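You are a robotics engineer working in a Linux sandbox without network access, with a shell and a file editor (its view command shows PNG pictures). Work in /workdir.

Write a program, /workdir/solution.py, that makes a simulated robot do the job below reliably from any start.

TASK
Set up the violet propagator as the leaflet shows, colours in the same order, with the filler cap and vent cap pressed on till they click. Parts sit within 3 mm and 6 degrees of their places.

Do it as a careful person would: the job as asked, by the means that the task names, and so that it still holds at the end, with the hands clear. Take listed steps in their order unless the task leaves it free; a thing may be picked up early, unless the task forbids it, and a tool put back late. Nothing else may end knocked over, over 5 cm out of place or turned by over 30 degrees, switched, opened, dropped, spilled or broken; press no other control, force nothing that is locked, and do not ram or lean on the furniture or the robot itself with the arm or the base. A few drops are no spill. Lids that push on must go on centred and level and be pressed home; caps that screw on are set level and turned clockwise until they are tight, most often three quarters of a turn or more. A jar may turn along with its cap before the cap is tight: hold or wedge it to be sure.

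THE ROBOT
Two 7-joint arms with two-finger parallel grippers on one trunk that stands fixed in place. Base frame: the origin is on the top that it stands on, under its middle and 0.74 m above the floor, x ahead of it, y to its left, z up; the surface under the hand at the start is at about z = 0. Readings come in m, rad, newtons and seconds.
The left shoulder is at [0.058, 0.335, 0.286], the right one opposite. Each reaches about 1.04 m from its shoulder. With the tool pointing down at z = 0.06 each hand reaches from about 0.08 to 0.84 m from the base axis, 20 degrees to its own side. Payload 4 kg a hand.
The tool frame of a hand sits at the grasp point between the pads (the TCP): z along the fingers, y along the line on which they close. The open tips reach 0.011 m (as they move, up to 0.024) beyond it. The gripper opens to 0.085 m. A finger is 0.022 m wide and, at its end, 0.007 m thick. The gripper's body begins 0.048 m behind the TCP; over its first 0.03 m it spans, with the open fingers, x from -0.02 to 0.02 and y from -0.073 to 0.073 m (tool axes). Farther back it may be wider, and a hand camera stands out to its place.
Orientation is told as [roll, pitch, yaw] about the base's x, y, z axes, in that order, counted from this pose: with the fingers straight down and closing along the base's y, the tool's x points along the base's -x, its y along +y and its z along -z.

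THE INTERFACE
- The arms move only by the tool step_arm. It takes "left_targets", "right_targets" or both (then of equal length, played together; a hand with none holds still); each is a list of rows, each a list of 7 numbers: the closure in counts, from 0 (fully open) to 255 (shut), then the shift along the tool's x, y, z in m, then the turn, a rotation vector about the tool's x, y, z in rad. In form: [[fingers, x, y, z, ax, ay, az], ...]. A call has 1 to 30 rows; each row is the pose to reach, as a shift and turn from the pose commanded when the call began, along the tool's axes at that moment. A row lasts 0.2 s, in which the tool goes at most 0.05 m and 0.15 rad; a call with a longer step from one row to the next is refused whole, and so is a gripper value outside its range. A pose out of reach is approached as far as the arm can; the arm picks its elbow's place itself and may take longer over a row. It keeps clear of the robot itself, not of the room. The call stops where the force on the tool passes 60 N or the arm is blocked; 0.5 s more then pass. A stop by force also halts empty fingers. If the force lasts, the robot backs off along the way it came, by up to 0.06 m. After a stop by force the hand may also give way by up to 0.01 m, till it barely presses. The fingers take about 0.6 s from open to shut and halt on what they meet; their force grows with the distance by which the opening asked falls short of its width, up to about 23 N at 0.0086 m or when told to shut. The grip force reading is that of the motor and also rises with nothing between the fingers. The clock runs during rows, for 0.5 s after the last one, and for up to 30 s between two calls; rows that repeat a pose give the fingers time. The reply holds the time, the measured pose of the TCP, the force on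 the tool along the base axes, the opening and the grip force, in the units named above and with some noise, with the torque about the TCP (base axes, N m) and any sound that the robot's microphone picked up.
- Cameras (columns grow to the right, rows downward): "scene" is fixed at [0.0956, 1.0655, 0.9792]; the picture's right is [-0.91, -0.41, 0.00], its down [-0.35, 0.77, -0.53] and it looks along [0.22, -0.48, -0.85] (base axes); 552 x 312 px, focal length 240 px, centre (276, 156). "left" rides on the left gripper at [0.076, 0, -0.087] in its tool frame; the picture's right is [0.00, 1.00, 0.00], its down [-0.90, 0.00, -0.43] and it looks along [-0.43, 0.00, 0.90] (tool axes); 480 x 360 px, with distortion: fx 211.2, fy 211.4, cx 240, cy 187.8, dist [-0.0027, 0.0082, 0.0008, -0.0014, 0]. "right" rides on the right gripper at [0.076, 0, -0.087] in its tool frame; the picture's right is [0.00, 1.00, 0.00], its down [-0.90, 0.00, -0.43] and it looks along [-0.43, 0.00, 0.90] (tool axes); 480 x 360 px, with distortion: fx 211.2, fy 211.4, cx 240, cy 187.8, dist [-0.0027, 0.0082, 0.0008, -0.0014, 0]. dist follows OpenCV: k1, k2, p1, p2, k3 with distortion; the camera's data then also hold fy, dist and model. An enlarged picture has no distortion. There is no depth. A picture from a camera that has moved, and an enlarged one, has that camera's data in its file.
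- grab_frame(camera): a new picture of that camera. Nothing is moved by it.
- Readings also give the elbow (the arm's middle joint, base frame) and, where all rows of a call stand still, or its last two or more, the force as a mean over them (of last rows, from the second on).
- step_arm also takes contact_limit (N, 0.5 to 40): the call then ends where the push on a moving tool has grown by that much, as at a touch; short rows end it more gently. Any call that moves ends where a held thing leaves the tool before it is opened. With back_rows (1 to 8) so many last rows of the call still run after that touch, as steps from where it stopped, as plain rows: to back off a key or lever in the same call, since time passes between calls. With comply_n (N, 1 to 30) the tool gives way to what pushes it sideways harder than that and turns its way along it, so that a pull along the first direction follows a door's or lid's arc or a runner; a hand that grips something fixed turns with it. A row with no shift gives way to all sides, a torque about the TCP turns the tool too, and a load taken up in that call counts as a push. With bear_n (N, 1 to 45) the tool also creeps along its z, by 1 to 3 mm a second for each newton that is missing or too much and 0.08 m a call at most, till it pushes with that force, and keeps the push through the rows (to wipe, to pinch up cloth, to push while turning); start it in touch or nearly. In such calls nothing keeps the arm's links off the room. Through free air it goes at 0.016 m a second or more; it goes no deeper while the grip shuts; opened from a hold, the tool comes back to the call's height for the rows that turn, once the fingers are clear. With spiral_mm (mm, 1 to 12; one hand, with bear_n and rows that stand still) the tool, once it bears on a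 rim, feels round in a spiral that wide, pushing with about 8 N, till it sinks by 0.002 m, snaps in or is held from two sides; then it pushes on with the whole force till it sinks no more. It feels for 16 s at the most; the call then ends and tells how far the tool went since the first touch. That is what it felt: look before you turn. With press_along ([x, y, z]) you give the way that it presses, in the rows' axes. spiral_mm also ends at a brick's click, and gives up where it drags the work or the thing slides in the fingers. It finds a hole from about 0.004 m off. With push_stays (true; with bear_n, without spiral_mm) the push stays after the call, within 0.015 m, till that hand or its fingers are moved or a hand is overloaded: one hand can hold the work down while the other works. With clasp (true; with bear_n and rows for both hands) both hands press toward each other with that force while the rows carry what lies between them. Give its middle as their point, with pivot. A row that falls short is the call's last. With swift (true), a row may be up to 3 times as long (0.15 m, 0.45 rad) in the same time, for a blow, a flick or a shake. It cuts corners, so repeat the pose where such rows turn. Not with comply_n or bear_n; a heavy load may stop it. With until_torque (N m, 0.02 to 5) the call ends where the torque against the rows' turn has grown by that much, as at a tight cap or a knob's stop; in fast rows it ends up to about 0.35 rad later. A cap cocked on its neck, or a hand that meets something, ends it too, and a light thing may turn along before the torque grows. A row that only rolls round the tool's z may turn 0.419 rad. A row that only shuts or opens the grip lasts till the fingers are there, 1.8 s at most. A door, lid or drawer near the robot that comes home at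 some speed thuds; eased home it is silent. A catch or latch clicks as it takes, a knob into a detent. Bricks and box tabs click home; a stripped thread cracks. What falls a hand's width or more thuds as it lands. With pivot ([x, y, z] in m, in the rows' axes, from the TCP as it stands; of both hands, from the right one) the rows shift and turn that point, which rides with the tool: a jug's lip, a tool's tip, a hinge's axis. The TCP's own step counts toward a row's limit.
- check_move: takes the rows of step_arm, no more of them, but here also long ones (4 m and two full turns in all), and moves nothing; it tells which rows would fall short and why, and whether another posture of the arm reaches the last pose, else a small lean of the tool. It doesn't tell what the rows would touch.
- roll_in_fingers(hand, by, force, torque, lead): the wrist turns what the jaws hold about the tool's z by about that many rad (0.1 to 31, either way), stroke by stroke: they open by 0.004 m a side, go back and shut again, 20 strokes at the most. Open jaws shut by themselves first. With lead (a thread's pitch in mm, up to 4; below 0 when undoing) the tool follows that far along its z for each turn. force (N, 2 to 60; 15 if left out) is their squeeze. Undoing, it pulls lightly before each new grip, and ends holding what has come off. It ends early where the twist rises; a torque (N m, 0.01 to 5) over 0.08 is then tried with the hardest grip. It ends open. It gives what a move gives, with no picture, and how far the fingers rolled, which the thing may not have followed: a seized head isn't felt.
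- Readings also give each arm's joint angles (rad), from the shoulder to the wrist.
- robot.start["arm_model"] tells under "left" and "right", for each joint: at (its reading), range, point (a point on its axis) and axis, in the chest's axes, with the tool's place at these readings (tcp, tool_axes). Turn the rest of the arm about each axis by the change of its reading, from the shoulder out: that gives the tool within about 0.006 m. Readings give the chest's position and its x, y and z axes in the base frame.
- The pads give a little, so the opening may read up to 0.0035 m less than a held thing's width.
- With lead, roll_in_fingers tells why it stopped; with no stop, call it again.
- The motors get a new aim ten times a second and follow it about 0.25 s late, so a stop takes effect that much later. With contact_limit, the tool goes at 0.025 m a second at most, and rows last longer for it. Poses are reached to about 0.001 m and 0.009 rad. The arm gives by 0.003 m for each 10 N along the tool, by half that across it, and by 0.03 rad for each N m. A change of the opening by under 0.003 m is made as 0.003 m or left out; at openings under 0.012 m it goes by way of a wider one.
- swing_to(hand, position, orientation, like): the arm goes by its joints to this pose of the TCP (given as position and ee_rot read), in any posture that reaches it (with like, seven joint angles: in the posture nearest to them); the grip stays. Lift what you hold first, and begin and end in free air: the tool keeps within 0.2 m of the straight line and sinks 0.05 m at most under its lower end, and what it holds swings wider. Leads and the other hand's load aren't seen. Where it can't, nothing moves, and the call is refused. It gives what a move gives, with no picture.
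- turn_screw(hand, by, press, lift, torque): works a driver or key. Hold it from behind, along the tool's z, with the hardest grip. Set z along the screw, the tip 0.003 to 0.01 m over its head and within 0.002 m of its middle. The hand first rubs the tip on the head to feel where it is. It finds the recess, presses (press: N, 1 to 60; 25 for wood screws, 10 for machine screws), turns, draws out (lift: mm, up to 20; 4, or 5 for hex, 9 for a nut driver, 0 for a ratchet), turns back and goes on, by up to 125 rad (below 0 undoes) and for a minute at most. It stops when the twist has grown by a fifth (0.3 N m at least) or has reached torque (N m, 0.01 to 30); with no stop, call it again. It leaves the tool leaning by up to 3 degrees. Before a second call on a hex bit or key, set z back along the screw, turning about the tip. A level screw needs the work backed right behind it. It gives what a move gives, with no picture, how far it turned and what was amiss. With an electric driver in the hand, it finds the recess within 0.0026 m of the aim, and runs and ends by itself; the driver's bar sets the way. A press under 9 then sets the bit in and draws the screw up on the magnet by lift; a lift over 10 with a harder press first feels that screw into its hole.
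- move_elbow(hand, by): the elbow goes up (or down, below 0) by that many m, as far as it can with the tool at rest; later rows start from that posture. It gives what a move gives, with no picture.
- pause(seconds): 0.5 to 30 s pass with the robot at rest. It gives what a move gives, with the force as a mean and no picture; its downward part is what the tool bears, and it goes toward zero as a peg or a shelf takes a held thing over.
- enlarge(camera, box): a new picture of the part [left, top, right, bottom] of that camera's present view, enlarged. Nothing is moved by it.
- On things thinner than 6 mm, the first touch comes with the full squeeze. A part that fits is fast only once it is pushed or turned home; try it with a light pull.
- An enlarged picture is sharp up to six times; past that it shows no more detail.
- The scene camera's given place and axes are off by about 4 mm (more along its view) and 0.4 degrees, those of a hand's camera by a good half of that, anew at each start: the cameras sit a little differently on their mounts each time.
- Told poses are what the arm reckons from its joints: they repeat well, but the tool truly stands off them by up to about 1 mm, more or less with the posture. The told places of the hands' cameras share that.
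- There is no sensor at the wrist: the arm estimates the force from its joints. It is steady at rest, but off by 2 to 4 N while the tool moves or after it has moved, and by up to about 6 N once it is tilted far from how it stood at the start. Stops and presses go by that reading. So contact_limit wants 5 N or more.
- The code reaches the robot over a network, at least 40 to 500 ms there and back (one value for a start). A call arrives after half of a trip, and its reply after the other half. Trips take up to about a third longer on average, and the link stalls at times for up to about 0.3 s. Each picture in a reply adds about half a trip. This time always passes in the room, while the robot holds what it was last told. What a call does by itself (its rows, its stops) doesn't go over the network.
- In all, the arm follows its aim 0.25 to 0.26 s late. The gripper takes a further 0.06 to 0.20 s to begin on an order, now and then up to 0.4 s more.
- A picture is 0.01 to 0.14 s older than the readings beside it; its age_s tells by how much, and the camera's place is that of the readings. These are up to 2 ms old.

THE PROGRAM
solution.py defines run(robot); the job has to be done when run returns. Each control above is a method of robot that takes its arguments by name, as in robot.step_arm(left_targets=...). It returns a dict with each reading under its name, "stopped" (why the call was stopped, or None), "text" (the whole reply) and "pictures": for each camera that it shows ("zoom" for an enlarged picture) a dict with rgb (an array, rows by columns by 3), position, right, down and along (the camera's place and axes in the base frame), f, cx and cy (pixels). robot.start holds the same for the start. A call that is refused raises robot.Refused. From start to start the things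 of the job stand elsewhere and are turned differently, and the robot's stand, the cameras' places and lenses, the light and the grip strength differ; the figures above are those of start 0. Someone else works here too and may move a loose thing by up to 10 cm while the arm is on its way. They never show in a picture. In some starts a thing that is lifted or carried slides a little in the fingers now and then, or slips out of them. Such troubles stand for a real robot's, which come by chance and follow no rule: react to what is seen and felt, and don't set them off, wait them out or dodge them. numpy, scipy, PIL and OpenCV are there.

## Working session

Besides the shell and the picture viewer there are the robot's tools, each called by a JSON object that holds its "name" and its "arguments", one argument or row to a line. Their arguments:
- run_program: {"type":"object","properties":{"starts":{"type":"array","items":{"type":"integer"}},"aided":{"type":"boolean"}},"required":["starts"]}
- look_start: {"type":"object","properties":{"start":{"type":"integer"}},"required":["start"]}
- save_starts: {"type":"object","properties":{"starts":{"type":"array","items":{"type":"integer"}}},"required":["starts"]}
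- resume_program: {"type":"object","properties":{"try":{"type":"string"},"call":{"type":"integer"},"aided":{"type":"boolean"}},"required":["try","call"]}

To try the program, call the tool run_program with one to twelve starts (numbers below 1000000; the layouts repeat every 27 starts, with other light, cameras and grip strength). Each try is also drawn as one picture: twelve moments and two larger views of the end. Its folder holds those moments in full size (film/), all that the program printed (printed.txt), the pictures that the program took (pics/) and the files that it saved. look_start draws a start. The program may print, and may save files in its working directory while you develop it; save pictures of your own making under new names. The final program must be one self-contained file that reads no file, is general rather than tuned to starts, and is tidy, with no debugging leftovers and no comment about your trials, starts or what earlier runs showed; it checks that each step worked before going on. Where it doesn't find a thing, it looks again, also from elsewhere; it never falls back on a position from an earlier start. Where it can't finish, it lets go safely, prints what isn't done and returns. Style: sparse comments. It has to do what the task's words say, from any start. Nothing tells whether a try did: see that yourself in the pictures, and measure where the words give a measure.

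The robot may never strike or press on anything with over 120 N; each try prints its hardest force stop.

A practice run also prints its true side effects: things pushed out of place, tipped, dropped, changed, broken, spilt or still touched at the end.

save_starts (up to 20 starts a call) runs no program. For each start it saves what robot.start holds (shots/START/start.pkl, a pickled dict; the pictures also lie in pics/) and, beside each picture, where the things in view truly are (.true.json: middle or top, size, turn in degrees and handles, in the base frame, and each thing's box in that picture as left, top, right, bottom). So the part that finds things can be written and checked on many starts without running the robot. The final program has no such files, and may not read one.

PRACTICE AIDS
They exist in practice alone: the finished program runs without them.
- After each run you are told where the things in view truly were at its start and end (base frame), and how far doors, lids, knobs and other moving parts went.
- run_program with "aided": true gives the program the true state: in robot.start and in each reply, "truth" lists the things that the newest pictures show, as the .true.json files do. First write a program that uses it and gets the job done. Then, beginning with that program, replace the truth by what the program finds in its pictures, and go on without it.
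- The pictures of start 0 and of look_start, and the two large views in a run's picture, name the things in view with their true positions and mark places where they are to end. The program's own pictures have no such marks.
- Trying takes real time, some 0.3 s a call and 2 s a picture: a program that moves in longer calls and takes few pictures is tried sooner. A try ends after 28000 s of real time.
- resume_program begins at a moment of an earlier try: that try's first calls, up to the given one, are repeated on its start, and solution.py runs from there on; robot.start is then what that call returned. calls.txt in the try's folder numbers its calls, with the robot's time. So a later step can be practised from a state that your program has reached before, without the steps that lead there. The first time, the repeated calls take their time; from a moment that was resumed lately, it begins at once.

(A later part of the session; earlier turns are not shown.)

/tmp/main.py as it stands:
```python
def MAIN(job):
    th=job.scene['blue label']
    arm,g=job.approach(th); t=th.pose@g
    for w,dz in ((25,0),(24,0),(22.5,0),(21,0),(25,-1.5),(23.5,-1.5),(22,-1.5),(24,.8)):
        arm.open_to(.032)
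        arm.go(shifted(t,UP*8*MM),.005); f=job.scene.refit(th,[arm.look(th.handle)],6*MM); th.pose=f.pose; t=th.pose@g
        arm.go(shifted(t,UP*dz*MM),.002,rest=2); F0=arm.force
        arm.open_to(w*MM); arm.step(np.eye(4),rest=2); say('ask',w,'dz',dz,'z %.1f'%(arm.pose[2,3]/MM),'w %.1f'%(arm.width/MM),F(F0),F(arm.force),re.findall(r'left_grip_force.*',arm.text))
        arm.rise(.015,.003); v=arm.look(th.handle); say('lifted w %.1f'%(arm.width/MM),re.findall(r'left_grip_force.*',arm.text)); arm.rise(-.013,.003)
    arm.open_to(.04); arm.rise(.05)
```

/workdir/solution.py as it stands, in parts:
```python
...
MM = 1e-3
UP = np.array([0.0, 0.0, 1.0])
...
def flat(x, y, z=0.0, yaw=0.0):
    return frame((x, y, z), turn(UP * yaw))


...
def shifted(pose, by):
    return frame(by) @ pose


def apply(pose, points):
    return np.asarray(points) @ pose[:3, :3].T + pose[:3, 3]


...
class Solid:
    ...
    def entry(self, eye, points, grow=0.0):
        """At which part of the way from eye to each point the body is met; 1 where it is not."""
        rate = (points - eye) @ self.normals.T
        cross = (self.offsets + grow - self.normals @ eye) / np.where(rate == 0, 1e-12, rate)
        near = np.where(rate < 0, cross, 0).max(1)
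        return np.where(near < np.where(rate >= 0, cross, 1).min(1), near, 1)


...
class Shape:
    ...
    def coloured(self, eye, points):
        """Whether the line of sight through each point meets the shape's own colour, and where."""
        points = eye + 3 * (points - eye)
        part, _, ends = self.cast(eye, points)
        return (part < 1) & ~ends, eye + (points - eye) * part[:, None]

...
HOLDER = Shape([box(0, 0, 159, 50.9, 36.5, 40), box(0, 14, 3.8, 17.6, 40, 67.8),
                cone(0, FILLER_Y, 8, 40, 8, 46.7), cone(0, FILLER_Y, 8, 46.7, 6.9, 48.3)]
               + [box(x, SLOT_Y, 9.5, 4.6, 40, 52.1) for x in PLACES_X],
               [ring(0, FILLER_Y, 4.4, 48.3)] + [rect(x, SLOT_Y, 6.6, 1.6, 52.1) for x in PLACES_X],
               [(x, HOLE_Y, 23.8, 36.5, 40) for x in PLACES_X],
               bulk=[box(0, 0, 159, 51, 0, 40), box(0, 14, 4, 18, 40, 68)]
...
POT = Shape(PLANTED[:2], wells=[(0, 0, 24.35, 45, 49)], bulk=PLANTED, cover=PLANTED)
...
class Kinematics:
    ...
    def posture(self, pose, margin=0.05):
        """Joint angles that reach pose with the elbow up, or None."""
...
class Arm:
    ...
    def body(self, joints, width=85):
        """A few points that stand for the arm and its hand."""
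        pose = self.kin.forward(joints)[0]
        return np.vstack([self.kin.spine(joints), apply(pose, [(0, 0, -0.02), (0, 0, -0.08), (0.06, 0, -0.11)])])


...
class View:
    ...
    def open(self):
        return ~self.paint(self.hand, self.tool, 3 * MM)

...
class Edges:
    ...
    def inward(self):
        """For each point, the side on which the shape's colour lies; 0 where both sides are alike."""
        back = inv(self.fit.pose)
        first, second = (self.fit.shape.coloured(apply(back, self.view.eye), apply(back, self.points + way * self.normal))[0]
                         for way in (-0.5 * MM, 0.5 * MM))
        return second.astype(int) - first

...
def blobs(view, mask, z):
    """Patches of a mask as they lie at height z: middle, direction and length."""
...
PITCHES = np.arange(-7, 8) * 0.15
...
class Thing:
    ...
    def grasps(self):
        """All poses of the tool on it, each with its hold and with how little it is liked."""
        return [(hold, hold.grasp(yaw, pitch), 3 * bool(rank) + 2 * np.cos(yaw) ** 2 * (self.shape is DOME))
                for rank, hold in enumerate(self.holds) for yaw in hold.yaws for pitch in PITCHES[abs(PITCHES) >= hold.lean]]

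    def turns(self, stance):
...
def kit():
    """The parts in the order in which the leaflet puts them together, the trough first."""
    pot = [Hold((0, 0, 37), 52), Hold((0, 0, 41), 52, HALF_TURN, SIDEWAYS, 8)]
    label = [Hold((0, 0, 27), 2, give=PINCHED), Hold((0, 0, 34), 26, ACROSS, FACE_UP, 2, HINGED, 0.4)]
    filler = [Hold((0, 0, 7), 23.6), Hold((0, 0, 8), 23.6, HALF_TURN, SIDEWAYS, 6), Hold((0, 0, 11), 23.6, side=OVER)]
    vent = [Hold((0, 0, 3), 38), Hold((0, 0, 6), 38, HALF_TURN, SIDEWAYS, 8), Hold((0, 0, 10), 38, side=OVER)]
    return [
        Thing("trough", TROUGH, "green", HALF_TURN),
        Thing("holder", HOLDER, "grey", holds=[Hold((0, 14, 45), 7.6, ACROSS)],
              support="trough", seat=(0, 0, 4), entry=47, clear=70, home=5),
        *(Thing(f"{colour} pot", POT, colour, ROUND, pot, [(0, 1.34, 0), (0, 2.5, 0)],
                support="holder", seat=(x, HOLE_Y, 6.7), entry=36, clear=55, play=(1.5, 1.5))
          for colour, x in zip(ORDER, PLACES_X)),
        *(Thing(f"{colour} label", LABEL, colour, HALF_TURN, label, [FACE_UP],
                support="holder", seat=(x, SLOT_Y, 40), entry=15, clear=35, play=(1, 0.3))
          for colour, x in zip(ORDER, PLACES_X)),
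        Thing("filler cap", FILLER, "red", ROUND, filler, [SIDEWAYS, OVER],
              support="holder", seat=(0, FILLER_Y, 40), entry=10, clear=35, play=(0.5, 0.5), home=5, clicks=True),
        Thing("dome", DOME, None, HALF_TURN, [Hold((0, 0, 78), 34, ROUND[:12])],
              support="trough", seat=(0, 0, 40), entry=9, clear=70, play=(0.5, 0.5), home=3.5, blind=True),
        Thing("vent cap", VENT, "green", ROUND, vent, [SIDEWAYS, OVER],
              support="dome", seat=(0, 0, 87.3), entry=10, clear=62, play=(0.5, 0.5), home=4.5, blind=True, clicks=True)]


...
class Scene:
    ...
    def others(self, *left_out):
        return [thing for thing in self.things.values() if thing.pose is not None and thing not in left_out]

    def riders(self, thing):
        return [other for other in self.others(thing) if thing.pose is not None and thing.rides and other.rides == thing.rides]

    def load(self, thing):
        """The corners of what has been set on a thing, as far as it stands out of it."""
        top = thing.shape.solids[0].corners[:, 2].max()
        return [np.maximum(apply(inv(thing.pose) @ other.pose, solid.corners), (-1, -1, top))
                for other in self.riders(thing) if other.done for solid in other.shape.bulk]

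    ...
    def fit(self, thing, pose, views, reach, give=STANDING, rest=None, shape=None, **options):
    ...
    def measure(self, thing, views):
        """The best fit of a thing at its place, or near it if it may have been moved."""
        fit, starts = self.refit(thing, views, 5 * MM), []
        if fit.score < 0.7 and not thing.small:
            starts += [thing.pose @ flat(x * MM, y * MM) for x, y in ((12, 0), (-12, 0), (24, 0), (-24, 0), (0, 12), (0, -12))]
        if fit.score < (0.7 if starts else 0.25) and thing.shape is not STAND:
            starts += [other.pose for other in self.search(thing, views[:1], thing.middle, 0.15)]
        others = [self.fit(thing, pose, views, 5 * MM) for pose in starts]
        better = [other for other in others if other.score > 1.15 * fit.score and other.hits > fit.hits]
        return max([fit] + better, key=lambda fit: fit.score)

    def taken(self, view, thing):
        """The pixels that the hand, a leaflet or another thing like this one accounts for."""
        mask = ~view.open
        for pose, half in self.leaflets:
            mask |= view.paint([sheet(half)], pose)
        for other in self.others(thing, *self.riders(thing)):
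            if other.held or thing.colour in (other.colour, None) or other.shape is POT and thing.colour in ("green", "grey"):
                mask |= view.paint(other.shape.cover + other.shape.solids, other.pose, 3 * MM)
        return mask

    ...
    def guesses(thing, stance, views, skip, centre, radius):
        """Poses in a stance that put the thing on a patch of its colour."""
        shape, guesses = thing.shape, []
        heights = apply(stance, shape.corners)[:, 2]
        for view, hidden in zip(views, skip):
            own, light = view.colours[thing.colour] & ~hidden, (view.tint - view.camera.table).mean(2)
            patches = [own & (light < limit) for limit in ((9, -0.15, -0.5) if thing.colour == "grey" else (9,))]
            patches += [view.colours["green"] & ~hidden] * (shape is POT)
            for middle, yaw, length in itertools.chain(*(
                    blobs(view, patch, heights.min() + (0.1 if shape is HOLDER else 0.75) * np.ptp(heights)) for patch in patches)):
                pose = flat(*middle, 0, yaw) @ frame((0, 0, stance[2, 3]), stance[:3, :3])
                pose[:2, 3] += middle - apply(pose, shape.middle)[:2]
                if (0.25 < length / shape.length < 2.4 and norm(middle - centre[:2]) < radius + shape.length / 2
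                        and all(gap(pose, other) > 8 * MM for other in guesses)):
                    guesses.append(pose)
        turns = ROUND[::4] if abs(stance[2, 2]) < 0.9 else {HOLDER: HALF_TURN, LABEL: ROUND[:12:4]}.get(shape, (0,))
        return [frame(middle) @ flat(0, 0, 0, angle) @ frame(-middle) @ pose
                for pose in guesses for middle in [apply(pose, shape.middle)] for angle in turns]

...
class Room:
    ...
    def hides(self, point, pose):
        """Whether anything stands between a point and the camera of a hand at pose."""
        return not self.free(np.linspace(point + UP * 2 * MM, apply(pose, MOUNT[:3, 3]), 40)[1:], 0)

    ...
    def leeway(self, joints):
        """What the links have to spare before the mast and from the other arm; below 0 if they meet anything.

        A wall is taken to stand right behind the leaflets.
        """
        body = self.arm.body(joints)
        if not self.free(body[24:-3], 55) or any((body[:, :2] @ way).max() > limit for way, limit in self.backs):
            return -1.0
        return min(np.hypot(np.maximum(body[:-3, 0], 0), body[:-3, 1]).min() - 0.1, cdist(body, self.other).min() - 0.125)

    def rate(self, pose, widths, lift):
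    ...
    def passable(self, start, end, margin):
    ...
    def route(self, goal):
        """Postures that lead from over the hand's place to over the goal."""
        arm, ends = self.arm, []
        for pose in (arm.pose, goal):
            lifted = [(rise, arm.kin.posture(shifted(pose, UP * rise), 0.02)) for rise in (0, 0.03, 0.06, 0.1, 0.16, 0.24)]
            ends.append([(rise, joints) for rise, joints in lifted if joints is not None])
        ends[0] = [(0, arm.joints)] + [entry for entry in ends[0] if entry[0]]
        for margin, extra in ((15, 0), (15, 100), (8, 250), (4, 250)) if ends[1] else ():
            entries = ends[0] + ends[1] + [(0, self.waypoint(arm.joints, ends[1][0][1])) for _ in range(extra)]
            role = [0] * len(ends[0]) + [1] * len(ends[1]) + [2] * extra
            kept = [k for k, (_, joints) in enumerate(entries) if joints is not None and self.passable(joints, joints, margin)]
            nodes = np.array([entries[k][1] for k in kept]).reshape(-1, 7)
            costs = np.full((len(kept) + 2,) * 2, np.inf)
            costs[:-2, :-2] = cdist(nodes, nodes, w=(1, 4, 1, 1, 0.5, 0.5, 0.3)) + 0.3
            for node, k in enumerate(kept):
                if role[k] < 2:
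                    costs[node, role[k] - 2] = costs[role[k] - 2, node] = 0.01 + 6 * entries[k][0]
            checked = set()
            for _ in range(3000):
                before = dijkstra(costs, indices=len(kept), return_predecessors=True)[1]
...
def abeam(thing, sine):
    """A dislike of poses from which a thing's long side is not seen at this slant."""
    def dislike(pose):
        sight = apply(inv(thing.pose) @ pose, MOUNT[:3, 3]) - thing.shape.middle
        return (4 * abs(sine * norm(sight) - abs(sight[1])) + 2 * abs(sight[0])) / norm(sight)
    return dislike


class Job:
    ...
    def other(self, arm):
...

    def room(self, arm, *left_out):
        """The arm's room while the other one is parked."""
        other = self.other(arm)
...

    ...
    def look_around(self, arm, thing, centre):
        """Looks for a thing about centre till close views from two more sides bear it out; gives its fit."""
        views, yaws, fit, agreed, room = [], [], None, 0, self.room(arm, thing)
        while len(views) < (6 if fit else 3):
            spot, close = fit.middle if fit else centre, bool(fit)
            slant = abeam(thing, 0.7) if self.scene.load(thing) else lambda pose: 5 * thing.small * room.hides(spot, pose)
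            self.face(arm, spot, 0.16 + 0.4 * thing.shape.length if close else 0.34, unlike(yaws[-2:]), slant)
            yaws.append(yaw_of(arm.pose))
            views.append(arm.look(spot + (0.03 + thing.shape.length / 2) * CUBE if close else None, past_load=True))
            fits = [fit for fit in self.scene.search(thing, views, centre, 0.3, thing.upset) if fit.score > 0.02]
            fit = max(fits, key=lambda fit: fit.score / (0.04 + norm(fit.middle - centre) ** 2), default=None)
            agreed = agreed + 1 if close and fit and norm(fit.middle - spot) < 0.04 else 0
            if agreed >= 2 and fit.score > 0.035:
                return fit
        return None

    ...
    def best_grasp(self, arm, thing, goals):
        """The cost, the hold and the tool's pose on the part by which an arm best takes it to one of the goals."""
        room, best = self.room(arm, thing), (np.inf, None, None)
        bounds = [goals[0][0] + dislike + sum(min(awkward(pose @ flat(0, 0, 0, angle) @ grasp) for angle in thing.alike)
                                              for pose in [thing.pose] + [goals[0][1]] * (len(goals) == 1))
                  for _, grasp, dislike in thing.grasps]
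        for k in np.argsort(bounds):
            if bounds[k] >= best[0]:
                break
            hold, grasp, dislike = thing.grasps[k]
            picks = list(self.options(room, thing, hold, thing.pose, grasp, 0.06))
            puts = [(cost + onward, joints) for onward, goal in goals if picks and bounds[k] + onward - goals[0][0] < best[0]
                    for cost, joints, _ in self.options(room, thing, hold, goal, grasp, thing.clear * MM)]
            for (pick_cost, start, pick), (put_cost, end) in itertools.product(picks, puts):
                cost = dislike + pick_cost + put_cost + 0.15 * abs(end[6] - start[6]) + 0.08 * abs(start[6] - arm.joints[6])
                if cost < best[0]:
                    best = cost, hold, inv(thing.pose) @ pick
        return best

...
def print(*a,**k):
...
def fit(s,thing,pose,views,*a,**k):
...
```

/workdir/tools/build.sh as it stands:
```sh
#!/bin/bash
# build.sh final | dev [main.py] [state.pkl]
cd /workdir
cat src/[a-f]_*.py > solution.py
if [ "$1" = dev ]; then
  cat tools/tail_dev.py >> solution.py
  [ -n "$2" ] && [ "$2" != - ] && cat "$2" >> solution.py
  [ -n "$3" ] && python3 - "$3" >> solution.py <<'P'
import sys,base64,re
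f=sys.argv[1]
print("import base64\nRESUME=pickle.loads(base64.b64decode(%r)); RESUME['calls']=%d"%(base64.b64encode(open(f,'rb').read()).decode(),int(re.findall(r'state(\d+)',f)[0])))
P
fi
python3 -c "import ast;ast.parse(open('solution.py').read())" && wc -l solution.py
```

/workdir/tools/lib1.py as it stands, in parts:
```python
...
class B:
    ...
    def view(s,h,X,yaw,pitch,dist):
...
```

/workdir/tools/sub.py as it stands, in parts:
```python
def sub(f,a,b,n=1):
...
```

```bash
cd /workdir; sed -n 251,600p src/f_job.py
```

```text
            for cost, hold, grasp, arm in sorted(choices, key=lambda entry: entry[0] + 2.5 * (entry[3] is self.right)):
                with suppress(NoWay):
                    if cost < np.inf and self.room(arm, thing).route(shifted(thing.pose @ grasp, UP * 0.06)):
                        return arm, hold, grasp
        thing.lost = True
        if thing.upset and thing.small and not thing.slotted:
            self.drag(thing)
        raise Trouble(f"no hand can get at the {thing.name}")

    def drag(self, thing):
        """Draws a part out of a tight spot, with the shut fingers pressed on its top."""
        choices, outline = [], thing.corners + UP * 3 * MM
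        ways = 0.08 * np.c_[np.cos(ROUND), np.sin(ROUND), 0 * ROUND]
        for arm in self.arms:
            room = self.room(arm, thing)
            open_ways = [(sum(not room.free(outline + way, margin, 0) for margin in room.heights), way) for way in ways
                         if room.free(np.vstack(np.linspace(outline, outline + way, 12)[1:]), 0)]
            for yaw, pitch in itertools.product(ROUND, PITCHES[1::2]):
                hand = frame(thing.shape.top(thing.pose)) @ Hold((0, 0, 0), 0).grasp(yaw, pitch)
                if (cost := awkward(hand) + room.rate(hand, [0], 0.06)[0]) < np.inf:
                    choices += [(cost + tight + room.rate(shifted(hand, way), [0], 0.06)[0], arm, hand, way)
                                for tight, way in sorted(open_ways, key=lambda entry: entry[0])[:8]]
        cost, arm, hand, way = min(choices, key=lambda entry: entry[0], default=(np.inf,) * 4)
        if cost < np.inf:
            self.park(self.other(arm))
            arm.open_to(0)
            self.room(arm).travel(shifted(hand, UP * 0.03))
            self.lower(arm, 0.03)
            arm.go(shifted(arm.pose, way), 0.004, bear_n=8, press_along=(-arm.pose[2, :3]).tolist())
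            arm.rise(0.04)
            thing.pose = shifted(thing.pose, way)

    def way_to(self, arm, room, goal):
        """The tool's pose at which the held part is at goal, or None if it cannot even come near."""
        thing = arm.held
        for short in (0 * UP, 4 * MM * UP):
            options = list(self.options(room, thing, thing.hold, shifted(goal, short), inv(arm.grip), thing.clear * MM))
            if options:
                return shifted(min(options, key=lambda entry: entry[0] + 0.15 * abs(entry[1][6] - arm.joints[6]))[2], -short)
        return None

    # ------------------------------------------------------------ taking a part

    def approach(self, thing):
        """Brings an open hand over the part; gives the arm and the tool's pose on the part."""
        for _ in range(4):
            arm, thing.hold, grasp = self.plan(thing)
            self.park(self.other(arm))
            if not arm.camera.fitted:
                with suppress(NoWay):
                    self.calibrate(arm)
            room, width = self.room(arm, thing), thing.hold.width * MM
            arm.open_to(next((width + extra for extra in (0.02, 0.014, 0.01)
                              if room.rate(thing.pose @ grasp, [width + extra], 0)[0] < 3), width + 0.006))
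            self.room(arm).travel(shifted(thing.pose @ grasp, UP * thing.overhead))
            if self.follow(thing, arm.look_over([thing.handle])) < 8 * MM:
                return arm, grasp
        raise Trouble(f"the {thing.name} does not stay in one place")

    def take(self, thing):
        arm, grasp = self.approach(thing)
        spread, target, hold, thing.upset = arm.width, thing.pose @ grasp, thing.hold, True
        arm.go(shifted(target, UP * (thing.overhead - 0.012)))
        arm.go(target, 0.005, contact_limit=8)
        view = arm.look(thing.handle)
        fit = self.scene.refit(thing, [view], 4 * MM)
        moved = norm(apply(fit.pose, hold.point) - apply(thing.pose, hold.point))
        if gap(arm.pose, target) < 3 * MM and moved < 4 * MM and fit.score > 0.04:
            arm.open_to(0)
        if not hold.fits(arm.width):
            arm.open_to(spread)
            arm.rise(thing.overhead)
            raise Lost(thing)
        arm.held, arm.grip, thing.rides, thing.held = thing, inv(view.tool) @ fit.pose, None, True
        if thing.shape is LABEL:
            pinch = frame(apply(arm.grip, hold.point))
            square = frame(rotation=turn(np.cross(arm.grip[:3, :3] @ grasp[:3, 1], (0, 1, 0))))
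            arm.grip = pinch @ square @ inv(pinch) @ arm.grip
        arm.grip[1, 3] -= apply(arm.grip, hold.point)[1]
        arm.rise(0.035, 0.008)
        thing.pose = arm.pose @ arm.grip
        self.check_grip(arm, [arm.look(thing.corners)], 3)
        return arm

    def check_grip(self, arm, views, doubt=1):
        """Measures how the held part sits in the fingers, and whether it has slid down in them."""
        thing, hand = arm.held, views[-1].tool
        pose, give = hand @ arm.grip, np.array(thing.hold.give)
        fit, slipped = (self.scene.fit(thing, pose, views, reach, give, pose, axes=hand, pivot=thing.hold.point)
                        for reach, give in ((doubt * MM, doubt * give), (7 * MM, 3 * give + (0, 0, 5 * MM, 0, 0, 0))))
        if slipped.score > 1.3 * fit.score + 0.05 and slipped.strayed()[2] < 1.5 * MM:
            fit = slipped
        arm.grip, thing.pose = inv(hand) @ fit.pose, fit.pose

    # ------------------------------------------------------------ setting it in

    def focus(self, arm, thing):
        """The spots at which the held part and its seat are seen best."""
        shape, seat, held = thing.shape, self.scene.seat(thing), arm.pose @ arm.grip
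        if not thing.small:
            ends = [rect(side * (shape.high[0] / MM - 10), 0, 20, 62, 0) for side in (-1, 1)]
            seat = shifted(seat, UP * thing.entry * MM) @ flat(0, 0, 0, np.pi * (seat[:3, 0] @ held[:3, 0] < 0))
            top = UP * 0.04 * (shape is HOLDER)
            return [np.vstack([apply(held, end + top), apply(seat, end)]) for end in ends] + [thing.handle]
        around = apply(seat, shape.corners + np.sign(shape.corners) * (0.012, 0.012, 0))
        return [np.vstack([around[around[:, 2] < seat[2, 3] + (thing.entry + 2) * MM], apply(held, shape.corners)])]

    def check_support(self, thing, views, reach):
        """Measures what the part goes on; gives whether that is there."""
        scene, support = self.scene, self.scene[thing.support]
        if support.shape is DOME:
            fit = scene.fit(support, support.pose, views, 7 * MM, (4 * MM, 4 * MM) + KNOWN[2:], shape=NECK)
        else:
            fit = scene.fit(support, support.pose, views, reach, KNOWN)
        there = fit.support > (0.5 if support.shape is DOME else 0.35)
        if there:
            scene.place(support, fit.pose)
        return there

    def bring(self, arm, thing):
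        """Carries the part over its seat; gives the turn at which it is to go in, and the tool's pose."""
        scene = self.scene
        for _ in range(4):
            room = self.room(arm)
            target = self.way_to(arm, room, scene.seat(thing))
            if target is None:
                raise Trouble(f"the {thing.name} cannot be set in as it is held")
            turned = inv(scene.seat(thing)) @ target @ arm.grip
            # A hand that leans far would hide the dome's neck behind the cap, so it stays back a little.
            back = 0.09 * max(0, target[2, 0]) * target[:3, 0] * (1, 1, 0) * (thing.shape is VENT)
            room.travel(shifted(target, UP * thing.clear * MM - back))
            thing.pose = arm.pose @ arm.grip
            views = arm.look_over(self.focus(arm, thing))
            self.check_grip(arm, views[1:])
            if thing.support == "dome" or self.follow(scene[thing.support], views) < 8 * MM:
                if not self.check_support(thing, views[1:], 1 * MM):
                    raise Lost(scene["trough"])
                return turned, views[-1].tool
        raise Trouble(f"the {thing.support} does not stay in one place")

    def line_up(self, arm, thing, nudge):
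        """Steps down to just over the seat, correcting by what the camera shows; gives the height left."""
        turned, hand = self.bring(arm, thing)
        foot = thing.shape.corners[thing.shape.corners[:, 2] < thing.shape.low[2] + 1 * MM]
        for attempt in range(7):
            seat = self.scene.seat(thing) @ flat(*nudge) @ turned
            off = apply(inv(seat) @ hand @ arm.grip, foot) - foot
            height, aside = off[:, 2].min(), np.abs(off[:, :2]).max(0)
            if height < (thing.entry + 6) * MM and np.all(aside < np.array(thing.play) * MM * (1 + attempt / 2)):
                return off[:, 2].mean()
            hover = 1.0 if (thing.entry + 2.7) * MM < height < (thing.entry + 7) * MM else 4.0
            step = inv(hand) @ shifted(seat, UP * (thing.entry + hover) * MM) @ inv(arm.grip)
            if norm(turn_of(step)) > 0.2:
                break
            arm.step(step, 0.006)
            thing.pose = arm.pose @ arm.grip
            if thing.blind:
                views = [arm.look()]
            else:
                views = [arm.look(points) for points in self.focus(arm, thing)[:2]]
                self.check_grip(arm, views)
                self.check_support(thing, views, 2 * MM)
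            hand = views[-1].tool
        raise Trouble(f"the {thing.name} cannot be lined up")

    @staticmethod
    def lower(arm, height):
        """Goes down till the hand or its load bears on something; gives the height that is left."""
        floor = arm.pose[2, 3] - height
        if height > 0.02:
            arm.rise(0.008 - height, 0.004, contact_limit=6)
        if not arm.stopped:
            arm.rise(floor - 8 * MM - arm.pose[2, 3], 0.0012, contact_limit=6)
        return arm.pose[2, 3] - floor

    @staticmethod
    def feel(arm):
        """Feels about on a rim till the load sinks in; gives how far it sank."""
        height = arm.pose[2, 3]
        arm.step(np.eye(4), rest=2, bear_n=10, spiral_mm=5, press_along=(-arm.pose[2, :3]).tolist())
        return height - arm.pose[2, 3]

    @staticmethod
    def press(arm):
        """Presses down till a click is heard; gives whether it was."""
        for force in (30, 38):
            if not arm.clicked:
                arm.rise(-0.012, 0.0012, contact_limit=force)
        return arm.clicked

    @staticmethod
    def release(arm):
        arm.rise(arm.let_go().overhead, 0.01)

    def put_down(self, arm):
        thing, room, height = arm.held, self.room(arm), arm.held.clear * MM
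        as_held = self.open_places(thing, [thing.shape.laid(turn_of(arm.pose @ arm.grip))])
        for goal in itertools.chain((pose for _, pose in self.stopovers(thing)), as_held):
            target = self.way_to(arm, room, goal)
            if target is not None:
                room.travel(shifted(target, UP * height))
                left = self.lower(arm, height)
                if left < 0.01:
                    self.release(arm)
                    thing.stance, thing.pose = goal, slid(goal, thing.pose)
                    return
                arm.rise(height - left)
        raise Trouble(f"there is no place for the {thing.name}")

    def sink(self, arm, thing):
        """Lowers the part till it bears in its seat; where it meets the seat's edge, it is tried again."""
        for nudge in NUDGES[:3 if thing.blind else None] * thing.play * MM:
            left = self.lower(arm, self.line_up(arm, thing, nudge))
            astray = not -5 * MM < left < (thing.entry + 5) * MM
            if thing.blind and not astray and left > thing.home * MM:
                left -= self.feel(arm)
            if left < thing.home * MM and not astray:
                return
            arm.rise(thing.clear * MM - left, 0.008)
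            if astray:
                raise Lost(self.scene["trough"])
        self.scene["trough"].lost = True
        self.put_down(arm)
        raise Lost(thing)

    def set_in(self, arm, thing):
        scene, arm.clicked = self.scene, False
        self.sink(arm, thing)
        if thing.clicks:
            self.press(arm)
        self.release(arm)
        if thing.clicks and not arm.clicked:
            arm.open_to(0)
            self.lower(arm, 0.03)
            self.press(arm)
            arm.rise(0.03)
        if not (arm.clicked if thing.clicks else self.seated(arm, thing)):
            raise Lost(thing)
        thing.stance = flat(0, 0, scene[thing.support].stance[2, 3] + thing.seat[2] * MM)
        thing.pose = slid(thing.stance, thing.pose if thing.shape is DOME else scene.seat(thing))
        thing.rides, thing.done, thing.upset = "trough", True, False

    def seated(self, arm, thing):
        """Whether the part, now let go, sits in its place; if in doubt, seen from a second side."""
        scene = self.scene
        for second in (False, True):
            if second:
                self.face(arm, thing.middle, 0.16 + 0.4 * thing.shape.length, unlike([yaw_of(arm.pose)]))
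            thing.pose = thing.nearest(scene.seat(thing))
            views = [arm.look(thing.corners)] + [arm.look(thing.handle) for _ in range(thing.shape is DOME)]
            if thing.small:
                self.check_support(thing, views, 2 * MM)
            seat = thing.nearest(scene.seat(thing))
            fit = scene.fit(thing, seat, views, 3 * MM, SEATED, seat)
            proud = np.abs(apply(fit.pose, thing.shape.corners) - apply(seat, thing.shape.corners))[:, 2].max()
            if fit.score > 0.1 and norm(fit.strayed()[:2]) < 4 * MM and proud < 3.5 * MM and tilt_of(fit.pose) < 0.15:
                thing.pose = fit.pose
                return True
        return False

    def install(self, thing):
        """Takes a part to its seat, by way of the table if it has to be turned over or handed on."""
        for _ in range(4):
            arm = next((arm for arm in self.arms if arm.held), None) or self.take(thing)
            self.park(self.other(arm))
            if self.way_to(arm, self.room(arm), self.scene.seat(thing)) is not None:
                return self.set_in(arm, thing)
            self.put_down(arm)
        raise Trouble(f"the {thing.name} cannot be brought to its place")

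    # ------------------------------------------------------------ the whole

    def insist(self, step, *arguments):
        """Repeats a step till it works; whatever gets lost on the way is looked for first."""
        for _ in range(12):
            try:
                for thing in self.scene.things.values():
                    if thing.lost:
                        self.seek(thing)
                return step(*arguments)
            except self.troubles as trouble:
                print(f"Trying again: {trouble}.")
        raise Trouble("too many tries")

    def prepare(self):
        self.insist(self.survey)
        self.insist(self.calibrate, self.left)
        self.insist(self.find_front)
        self.insist(self.read_labels)

    def assemble(self):
        for thing in self.scene.things.values():
            if thing.support and not thing.done:
                self.insist(self.install, thing)

    def finish(self):
        """Puts down what is still held, takes the hands away and tells what is left."""
        for arm in self.arms:
            with suppress(*self.troubles):
                if arm.held:
                    self.put_down(arm)
            with suppress(*self.troubles):
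                if arm.held:
                    self.lower(arm, arm.pose[2, 3])
                    self.release(arm)
                self.park(arm)
        left = [thing.name for thing in self.scene.things.values() if thing.support and not thing.done]
        print(f"Not in place: {', '.join(left)}." if left else "The propagator is set up.")


def run(robot):
    job = Job(robot)
    try:
        with suppress(Trouble):
            job.prepare()
            job.assemble()
    finally:
        job.finish()
```

```bash
cd /workdir; awk 'length>120 {print FILENAME":"FNR": "length}' src/*.py; python3 -m pyflakes --version 2>/dev/null; tools/build.sh final; python3 -m pyflakes solution.py 2>/dev/null | head; cat tools/sub.py; cat tools/last.sh; cat tools/tail_dev.py
```

```text
src/c_sight.py:157: 125
src/d_scene.py:103: 125
src/d_scene.py:136: 121
src/d_scene.py:268: 127
src/d_scene.py:316: 127
src/d_scene.py:329: 126
src/d_scene.py:343: 132
src/e_room.py:57: 122
src/e_room.py:111: 123
src/e_room.py:117: 127
src/f_job.py:151: 122
src/f_job.py:238: 125
src/f_job.py:241: 124
src/f_job.py:289: 125
1955 solution.py
def sub(f,a,b,n=1):
    s=open(f).read(); assert s.count(a)>=1,(f,a); assert n!=1 or s.count(a)==1,(f,a,s.count(a)); open(f,'w').write(s.replace(a,b))
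def between(f,a,z,b):
    """replaces from the start of a up to (not including) z"""
    s=open(f).read(); i=s.index(a); j=s.index(z,i); open(f,'w').write(s[:i]+b+s[j:])
A,B,C,D,E,J=['/workdir/src/'+x+'.py' for x in 'a_base b_arm c_sight d_scene e_room f_job'.split()]
#!/bin/bash
# last.sh [n] : digest of the newest run
d=$(ls -d /workdir/runs/* | tail -1)
grep -E "${2:-##|STOP|LEFT|GAVE|Error|measure|REFUSED|PRINT|SEEK|search|MISLEAD|FUMBLE|PLAN|PUT_DOWN|SEAT|spiral|heard}" $d/log.txt | awk '!(/search/ && $1==p){print} /search/{p=$1}' | sed -E 's/ +/ /g; s/\{[^}]*\}//; s/ tilt 0//; s/\]\[[-0-9.,]*\]$/]/' | cut -c1-135 | head -${1:-45}


# ======== development only ========
import re, pickle, os, time, traceback
LOG={'n':0,'views':[],'calls':0,'pivots':[],'quiet':0}
def F(a,k=1): return np.array2string(np.array(a)*1.0,precision=k,suppress_small=True,separator=',').replace(' ','')
def PD(a,b):
    d=inv(a)@b; return F(d[:3,3]/MM)+F(np.degrees(turn_of(d)))
LOGF=open('log.txt','w'); _print=print
def print(*a,**k):
    if k: return _print(*a,**k)
    _print(*a); say('PRINT',*a)
def say(*a): print('%4d %6.1f'%(LOG['calls'],LOG.get('t',0)),*a,file=LOGF,flush=True)
_note=Arm.note
def note(s,r):
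    _note(s,r); LOG['t']=r['t']
Arm.note=note
_call=Arm.call
def call(s,control,**k):
    p0=s.pose; c0=getattr(s,'c0',0); s.c0=s.closure
    try: _call(s,control,**k)
    except s.robot.Refused as e: say('   REFUSED',e,F(s.joints,2),k.get('like') and F(k['like'],2),F(s.pose[:3,3],3),k.get('position') and F(k['position'],3)); raise
    except Trouble as e: say('   STOP',control,(s.stopped or '')[-130:-45],F(p0[:3,3]/MM),F(s.pose[:3,3]/MM),'w %.1f'%(s.width/MM),*[l for l in s.text.splitlines() if 'heard' in l]); raise
    finally: LOG['calls']+=1
    opts={a:b for a,b in k.items() if a not in('left_targets','right_targets','hand','position','orientation','like')}
    snd=[l for l in s.text.splitlines() if any(w in l.lower() for w in ('click','thud','sound','heard','crack','snap'))]
    if opts or s.stopped or snd or (s.closure==255 and c0!=255): say('   ',s.name[0],control,opts,'moved',F((s.pose-p0)[:3,3]/MM),'z %.1f'%(s.pose[2,3]/MM),'F',F(s.force),'w %.1f'%(s.width/MM),re.sub(r'stopped in row (\d+) .*the force on the tool changed.*',r'TOUCH\1',s.stopped or '')[:200],*snd)
Arm.call=call
_look=Arm.look
def look(s,*a,**k):
    v=_look(s,*a,**k); LOG['calls']+=1; v.id=LOG['calls']; return v
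Arm.look=look
_vinit=View.__init__
def vinit(s,picture,camera,width):
    _vinit(s,picture,camera,width); s.raw=(picture,width)
View.__init__=vinit
def keep(f,views,p,reach):
    LOG['views'].append(([v.id for v in views],[v.raw for v in views],views[0].camera.fix.copy(),views[0].camera.table,[k for k,x in globals().items() if x is f.shape][0]+'/'+str(f.colour),p,f.pose,f.rest,f.firmness,reach,f.blockers and [([x.corners for x in b[0]],b[1],b[2]) for b in f.blockers]))
    LOG['pivots'].append(f.pivot)
_settle,_refine=Fit.settle,Fit.refine
def settle(f,views,reach):
    p=f.pose; _settle(f,views,reach)
    if len(views)<8: keep(f,views,p,reach)
def refine(f,views,reaches,camera=None):
    p=f.pose; _refine(f,views,reaches,camera)
    if camera: keep(f,views,p,reaches[0]); say('  calib#%d'%(len(LOG['views'])-1),F(camera.fix[:3,3]/MM),F(turn_of(camera.fix)*1e3),'sup %.2f'%f.support)
Fit.settle,Fit.refine=settle,refine
_fit=Scene.fit
def fit(s,thing,pose,views,*a,**k):
    f=_fit(s,thing,pose,views,*a,**k)
    if len(views)<8 and not LOG['quiet']:
        rel=' seat '+PD(s.seat(thing),f.pose) if thing.support and s[thing.support].pose is not None and gap(s.seat(thing),f.pose)<.09 else ''
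        say('  fit#%d'%(len(LOG['views'])-1),thing.name,'sup %.2f col %.2f'%(f.support,f.share),'at',F(f.pose[:3,3]/MM),'%.1f'%np.degrees(yaw_of(f.pose)),'chg',PD(pose,f.pose),rel)
    return f
Scene.fit=fit
_lower=Job.lower
def lower(arm,h):
    r=_lower(arm,h); say('  LEFT %.1f of %.1f'%(r/MM,h/MM),arm.held.name if arm.held else 'tips'); return r
Job.lower=staticmethod(lower)
def quiet(name):
    old=getattr(Scene,name)
    def new(s,thing,*a,**k):
        LOG['quiet']+=1; n0=len(LOG['views'])
        try: r=old(s,thing,*a,**k)
        finally: LOG['quiet']-=1
        if not LOG['quiet']:
            def no(f): return next((i for i in range(n0,len(LOG['views'])) if LOG['views'][i][6] is f.pose),-1)
            for f in (r[:2] if isinstance(r,list) else [r]):
                say('  %s#%d'%(name,no(f)),thing.name,'score %.2f sup %.2f col %.2f'%(f.score,f.support,f.share),'at',F(f.pose[:3,3]/MM),'%.1f'%np.degrees(yaw_of(f.pose)),'tilt %.0f'%np.degrees(tilt_of(f.pose)),*(['chg',PD(thing.pose,thing.nearest(f.pose))] if name=='measure' else ['free'*(f.rest is f.pose)]))
        return r
    setattr(Scene,name,new)
quiet('search'); quiet('measure')
_cs=Job.seated
def cs(s,arm,t):
    r=_cs(s,arm,t); say('  SEAT',t.name,r); return r
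Job.seated=cs
_cg=Job.check_grip
def cg(s,arm,*a):
    g=arm.grip; _cg(s,arm,*a); d=arm.grip@inv(g); p=arm.held.hold.point; say('  GRIP',arm.held.name,F((apply(arm.grip,p)-apply(g,p))/MM),F(np.degrees(turn_of(d))))
Job.check_grip=cg
_sweep=Job.sweep
def sweep(s):
    V=_sweep(s); say('SWEEP',len(V))
    if not os.path.exists('survey.pkl'): pickle.dump((s.left.robot.start.get('arm_model'),None,[v.raw[0] for v in V]),open('survey.pkl','wb'))
    return V
Job.sweep=sweep
_plan=Job.plan
def plan(s,thing):
    t=time.process_time(); p=_plan(s,thing); h=thing.pose@p[2]
    say('PLAN',thing.name,p[0].name,'hold',[x is p[1] for x in thing.holds].index(True),'yaw %.0f'%np.degrees(yaw_of(h)),'pitch %.0f'%np.degrees(np.arcsin(h[2,0])),'inpart %.0f'%(180-np.degrees(tilt_of(p[2]))),'%.1fs'%(time.process_time()-t))
    return p
Job.plan=plan
def wrap_state(name):
    old=getattr(Job,name)
    def new(s,*a,**k):
        if name in('seek','put_down'): say(name.upper(),getattr(a[0],'name',''))
        r=old(s,*a,**k)
        st=dict(things={n:{k:getattr(t,k) for k in ('pose','rides','stance','held','done','lost','upset')} for n,t in s.scene.things.items()},holds={n:[x is t.hold for x in t.holds].index(True) for n,t in s.scene.things.items() if t.hold},scene={k:getattr(s.scene,k) for k in ('leaflets','clutter','visited','places')},
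            arms=[dict(cam=vars(a.camera),closure=a.closure,held=a.held and a.held.name,grip=a.grip,joints=a.joints,width=a.width) for a in s.arms],model=s.left.robot.start.get('arm_model'))
        pickle.dump(st,open('state%03d.pkl'%LOG['calls'],'wb')); say('STATE after',name,*[x.name for x in a if isinstance(x,Thing)])
        if name=='take' and DROPS.get(a[0].name): fumble(r,DROPS[a[0].name].pop(0))
        return r
    setattr(Job,name,new)
DROPS={}
def fumble(arm,how):
    """(dx,dy,dz,turn about tool y): moves by that in world axes and opens at 2/3 of the way"""
    d=inv(arm.pose)@shifted(arm.pose,np.array(how[:3]))@twist((0,0,0,0,how[3],0)); way=np.r_[d[:3,3],turn_of(d)]; n=max(5,int(abs(how[3])/.12)+1)
    rows=[[255 if k<n-1 else 0,*map(float,way*k/n)] for k in range(1,n+1)]+[[0,*map(float,way)]]*2+[[255,*map(float,way)]]*4
    say('FUMBLE',arm.held.name,how); arm.call('step_arm',left_targets=rows)
for _n in ('prepare','take','set_in','seek','put_down'): wrap_state(_n)
def restore(job,st):
    for n,d in st['things'].items():
        t=job.scene[n]; vars(t).update(d)
        if np.allclose(t.stance,t.upright): t.stance=t.upright
    for n,k in st['holds'].items(): job.scene[n].hold=job.scene[n].holds[k]
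    vars(job.scene).update(st['scene'])
    for a,d in zip(job.arms,st['arms']):
        vars(a.camera).update(d['cam']); a.closure=d['closure']; a.held=d['held'] and job.scene[d['held']]; a.grip=d['grip']
def run(robot):
    try:
        if RESUME: robot.start.setdefault('arm_model',RESUME['model']); LOG['calls']=RESUME['calls']
        job=Job(robot)
        if RESUME: restore(job,RESUME)
        else: job.prepare()
        try: MAIN(job)
        except Trouble as e: say('GAVE UP',e)
        job.finish()
    except Exception: say(traceback.format_exc()); _print(traceback.format_exc()[-160:])
    pickle.dump([v+(p,) for v,p in zip(LOG['views'],LOG['pivots'])],open('fits.pkl','wb'))
RESUME=None
def MAIN(job): job.assemble()
_swing=Arm.swing; Arm.swing=lambda s,j: swing(s,j)
def mislead(job,dx,dy,yaw):
    t=job.scene['trough']; job.scene.place(t,t.pose@flat(dx*MM,dy*MM,0,np.radians(yaw))); job.scene.visited.pop(); say('MISLEAD',dx,dy,yaw)
SWING_DROPS={}

def swing(s,joints):
    far=s.held and SWING_DROPS.get(s.held.name)
    if not far: return _swing(s,joints)
    d=gap(s.pose,s.kin.forward(joints)[0])
    if d<far:
        SWING_DROPS[s.held.name]=max(far-d,.02); return _swing(s,joints)
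    del SWING_DROPS[s.held.name]
    e=inv(s.pose)@s.kin.forward(s.joints+far/d*(joints-s.joints))[0]; way=np.r_[e[:3,3],turn_of(e)]
    n=max(3,int(far/.025)+1,int(norm(way[3:])/.13)+1); c=round(np.interp(s.held.hold.width+8,(0,4.4,18.4,52.4,85.1),(255,240,200,100,0)))
    rows=[[255 if k<n-1 else c,*map(float,way*k/n)] for k in range(1,n+1)]+[[c,*map(float,way)]]*2+[[255,*map(float,way)]]*4
    say('FUMBLE',s.held.name,'at',F((s.pose@e@s.grip)[:3,3]/MM,0)); s.call('step_arm',**{s.name+'_targets':rows[-30:]})
```

```bash
cd /workdir; tools/build.sh final; cp solution.py /tmp/before.py; python3 - <<'P'
exec(open('/workdir/tools/sub.py').read())
sub(C,"""        first, second = (self.fit.shape.coloured(apply(back, self.view.eye), apply(back, self.points + way * self.normal))[0]
                         for way in (-0.5 * MM, 0.5 * MM))""",
"""        first, second = (self.fit.shape.coloured(apply(back, self.view.eye),
                                                 apply(back, self.points + way * self.normal))[0]
                         for way in (-0.5 * MM, 0.5 * MM))""")
sub(D,"""                for rank, hold in enumerate(self.holds) for yaw in hold.yaws for pitch in PITCHES[abs(PITCHES) >= hold.lean]]""",
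"""                for rank, hold in enumerate(self.holds) for yaw in hold.yaws
                for pitch in PITCHES[abs(PITCHES) >= hold.lean]]""")
sub(D,"""              support="dome", seat=(0, 0, 87.3), entry=10, clear=62, play=(0.5, 0.5), home=4.5, blind=True, clicks=True)]""",
"""              support="dome", seat=(0, 0, 87.3), entry=10, clear=62, play=(0.5, 0.5), home=4.5,
              blind=True, clicks=True)]""")
sub(D,"""        return [other for other in self.others(thing) if thing.pose is not None and thing.rides and other.rides == thing.rides]""",
"""        return [other for other in self.others(thing)
                if thing.pose is not None and thing.rides and other.rides == thing.rides]""")
sub(D,"""            starts += [thing.pose @ flat(x * MM, y * MM) for x, y in ((12, 0), (-12, 0), (24, 0), (-24, 0), (0, 12), (0, -12))]""",
"""            starts += [thing.pose @ flat(x * MM, y * MM)
                       for x, y in ((12, 0), (-12, 0), (24, 0), (-24, 0), (0, 12), (0, -12))]""")
sub(D,"""            if other.held or thing.colour in (other.colour, None) or other.shape is POT and thing.colour in ("green", "grey"):""",
"""            if (other.held or thing.colour in (other.colour, None)
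                    or other.shape is POT and thing.colour in ("green", "grey")):""")
sub(D,"""                    blobs(view, patch, heights.min() + (0.1 if shape is HOLDER else 0.75) * np.ptp(heights)) for patch in patches)):""",
"""                    blobs(view, patch, heights.min() + (0.1 if shape is HOLDER else 0.75) * np.ptp(heights))
                    for patch in patches)):""")
sub(E,"""        return min(np.hypot(np.maximum(body[:-3, 0], 0), body[:-3, 1]).min() - 0.1, cdist(body, self.other).min() - 0.125)""",
"""        return min(np.hypot(np.maximum(body[:-3, 0], 0), body[:-3, 1]).min() - 0.1,
                   cdist(body, self.other).min() - 0.125)""")
sub(E,"""            lifted = [(rise, arm.kin.posture(shifted(pose, UP * rise), 0.02)) for rise in (0, 0.03, 0.06, 0.1, 0.16, 0.24)]""",
"""            lifted = [(rise, arm.kin.posture(shifted(pose, UP * rise), 0.02))
                      for rise in (0, 0.03, 0.06, 0.1, 0.16, 0.24)]""")
sub(E,"""            kept = [k for k, (_, joints) in enumerate(entries) if joints is not None and self.passable(joints, joints, margin)]""",
"""            kept = [k for k, (_, joints) in enumerate(entries)
                    if joints is not None and self.passable(joints, joints, margin)]""")
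sub(J,"""            slant = abeam(thing, 0.7) if self.scene.load(thing) else lambda pose: 5 * thing.small * room.hides(spot, pose)""",
"""            slant = (abeam(thing, 0.7) if self.scene.load(thing)
                     else lambda pose: 5 * thing.small * room.hides(spot, pose))""")
sub(J,"""            puts = [(cost + onward, joints) for onward, goal in goals if picks and bounds[k] + onward - goals[0][0] < best[0]
""","""            puts = [(cost + onward, joints) for onward, goal in goals
                    if picks and bounds[k] + onward - goals[0][0] < best[0]
""")
sub(J,"""                cost = dislike + pick_cost + put_cost + 0.15 * abs(end[6] - start[6]) + 0.08 * abs(start[6] - arm.joints[6])""",
"""                cost = (dislike + pick_cost + put_cost
                        + 0.15 * abs(end[6] - start[6]) + 0.08 * abs(start[6] - arm.joints[6]))""")
sub(J,"""                return shifted(min(options, key=lambda entry: entry[0] + 0.15 * abs(entry[1][6] - arm.joints[6]))[2], -short)""",
"""                best = min(options, key=lambda entry: entry[0] + 0.15 * abs(entry[1][6] - arm.joints[6]))
                return shifted(best[2], -short)""")
P
tools/build.sh final; awk 'length>120' solution.py | wc -l
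python3 - <<'P'
import ast,difflib
a=ast.unparse(ast.parse(open('/tmp/before.py').read())).splitlines(); b=ast.unparse(ast.parse(open('/workdir/solution.py').read())).splitlines()
for l in difflib.unified_diff(a,b,lineterm='',n=0): print(l[:170])
P
cp solution.py v/final_a.py; tools/build.sh dev
```

```text
1955 solution.py
1969 solution.py
0
--- 
+++ 
@@ -1499 +1499,2 @@
-                return shifted(min(options, key=lambda entry: entry[0] + 0.15 * abs(entry[1][6] - arm.joints[6]))[2], -short)
+                best = min(options, key=lambda entry: entry[0] + 0.15 * abs(entry[1][6] - arm.joints[6]))
+                return shifted(best[2], -short)
2116 solution.py
```

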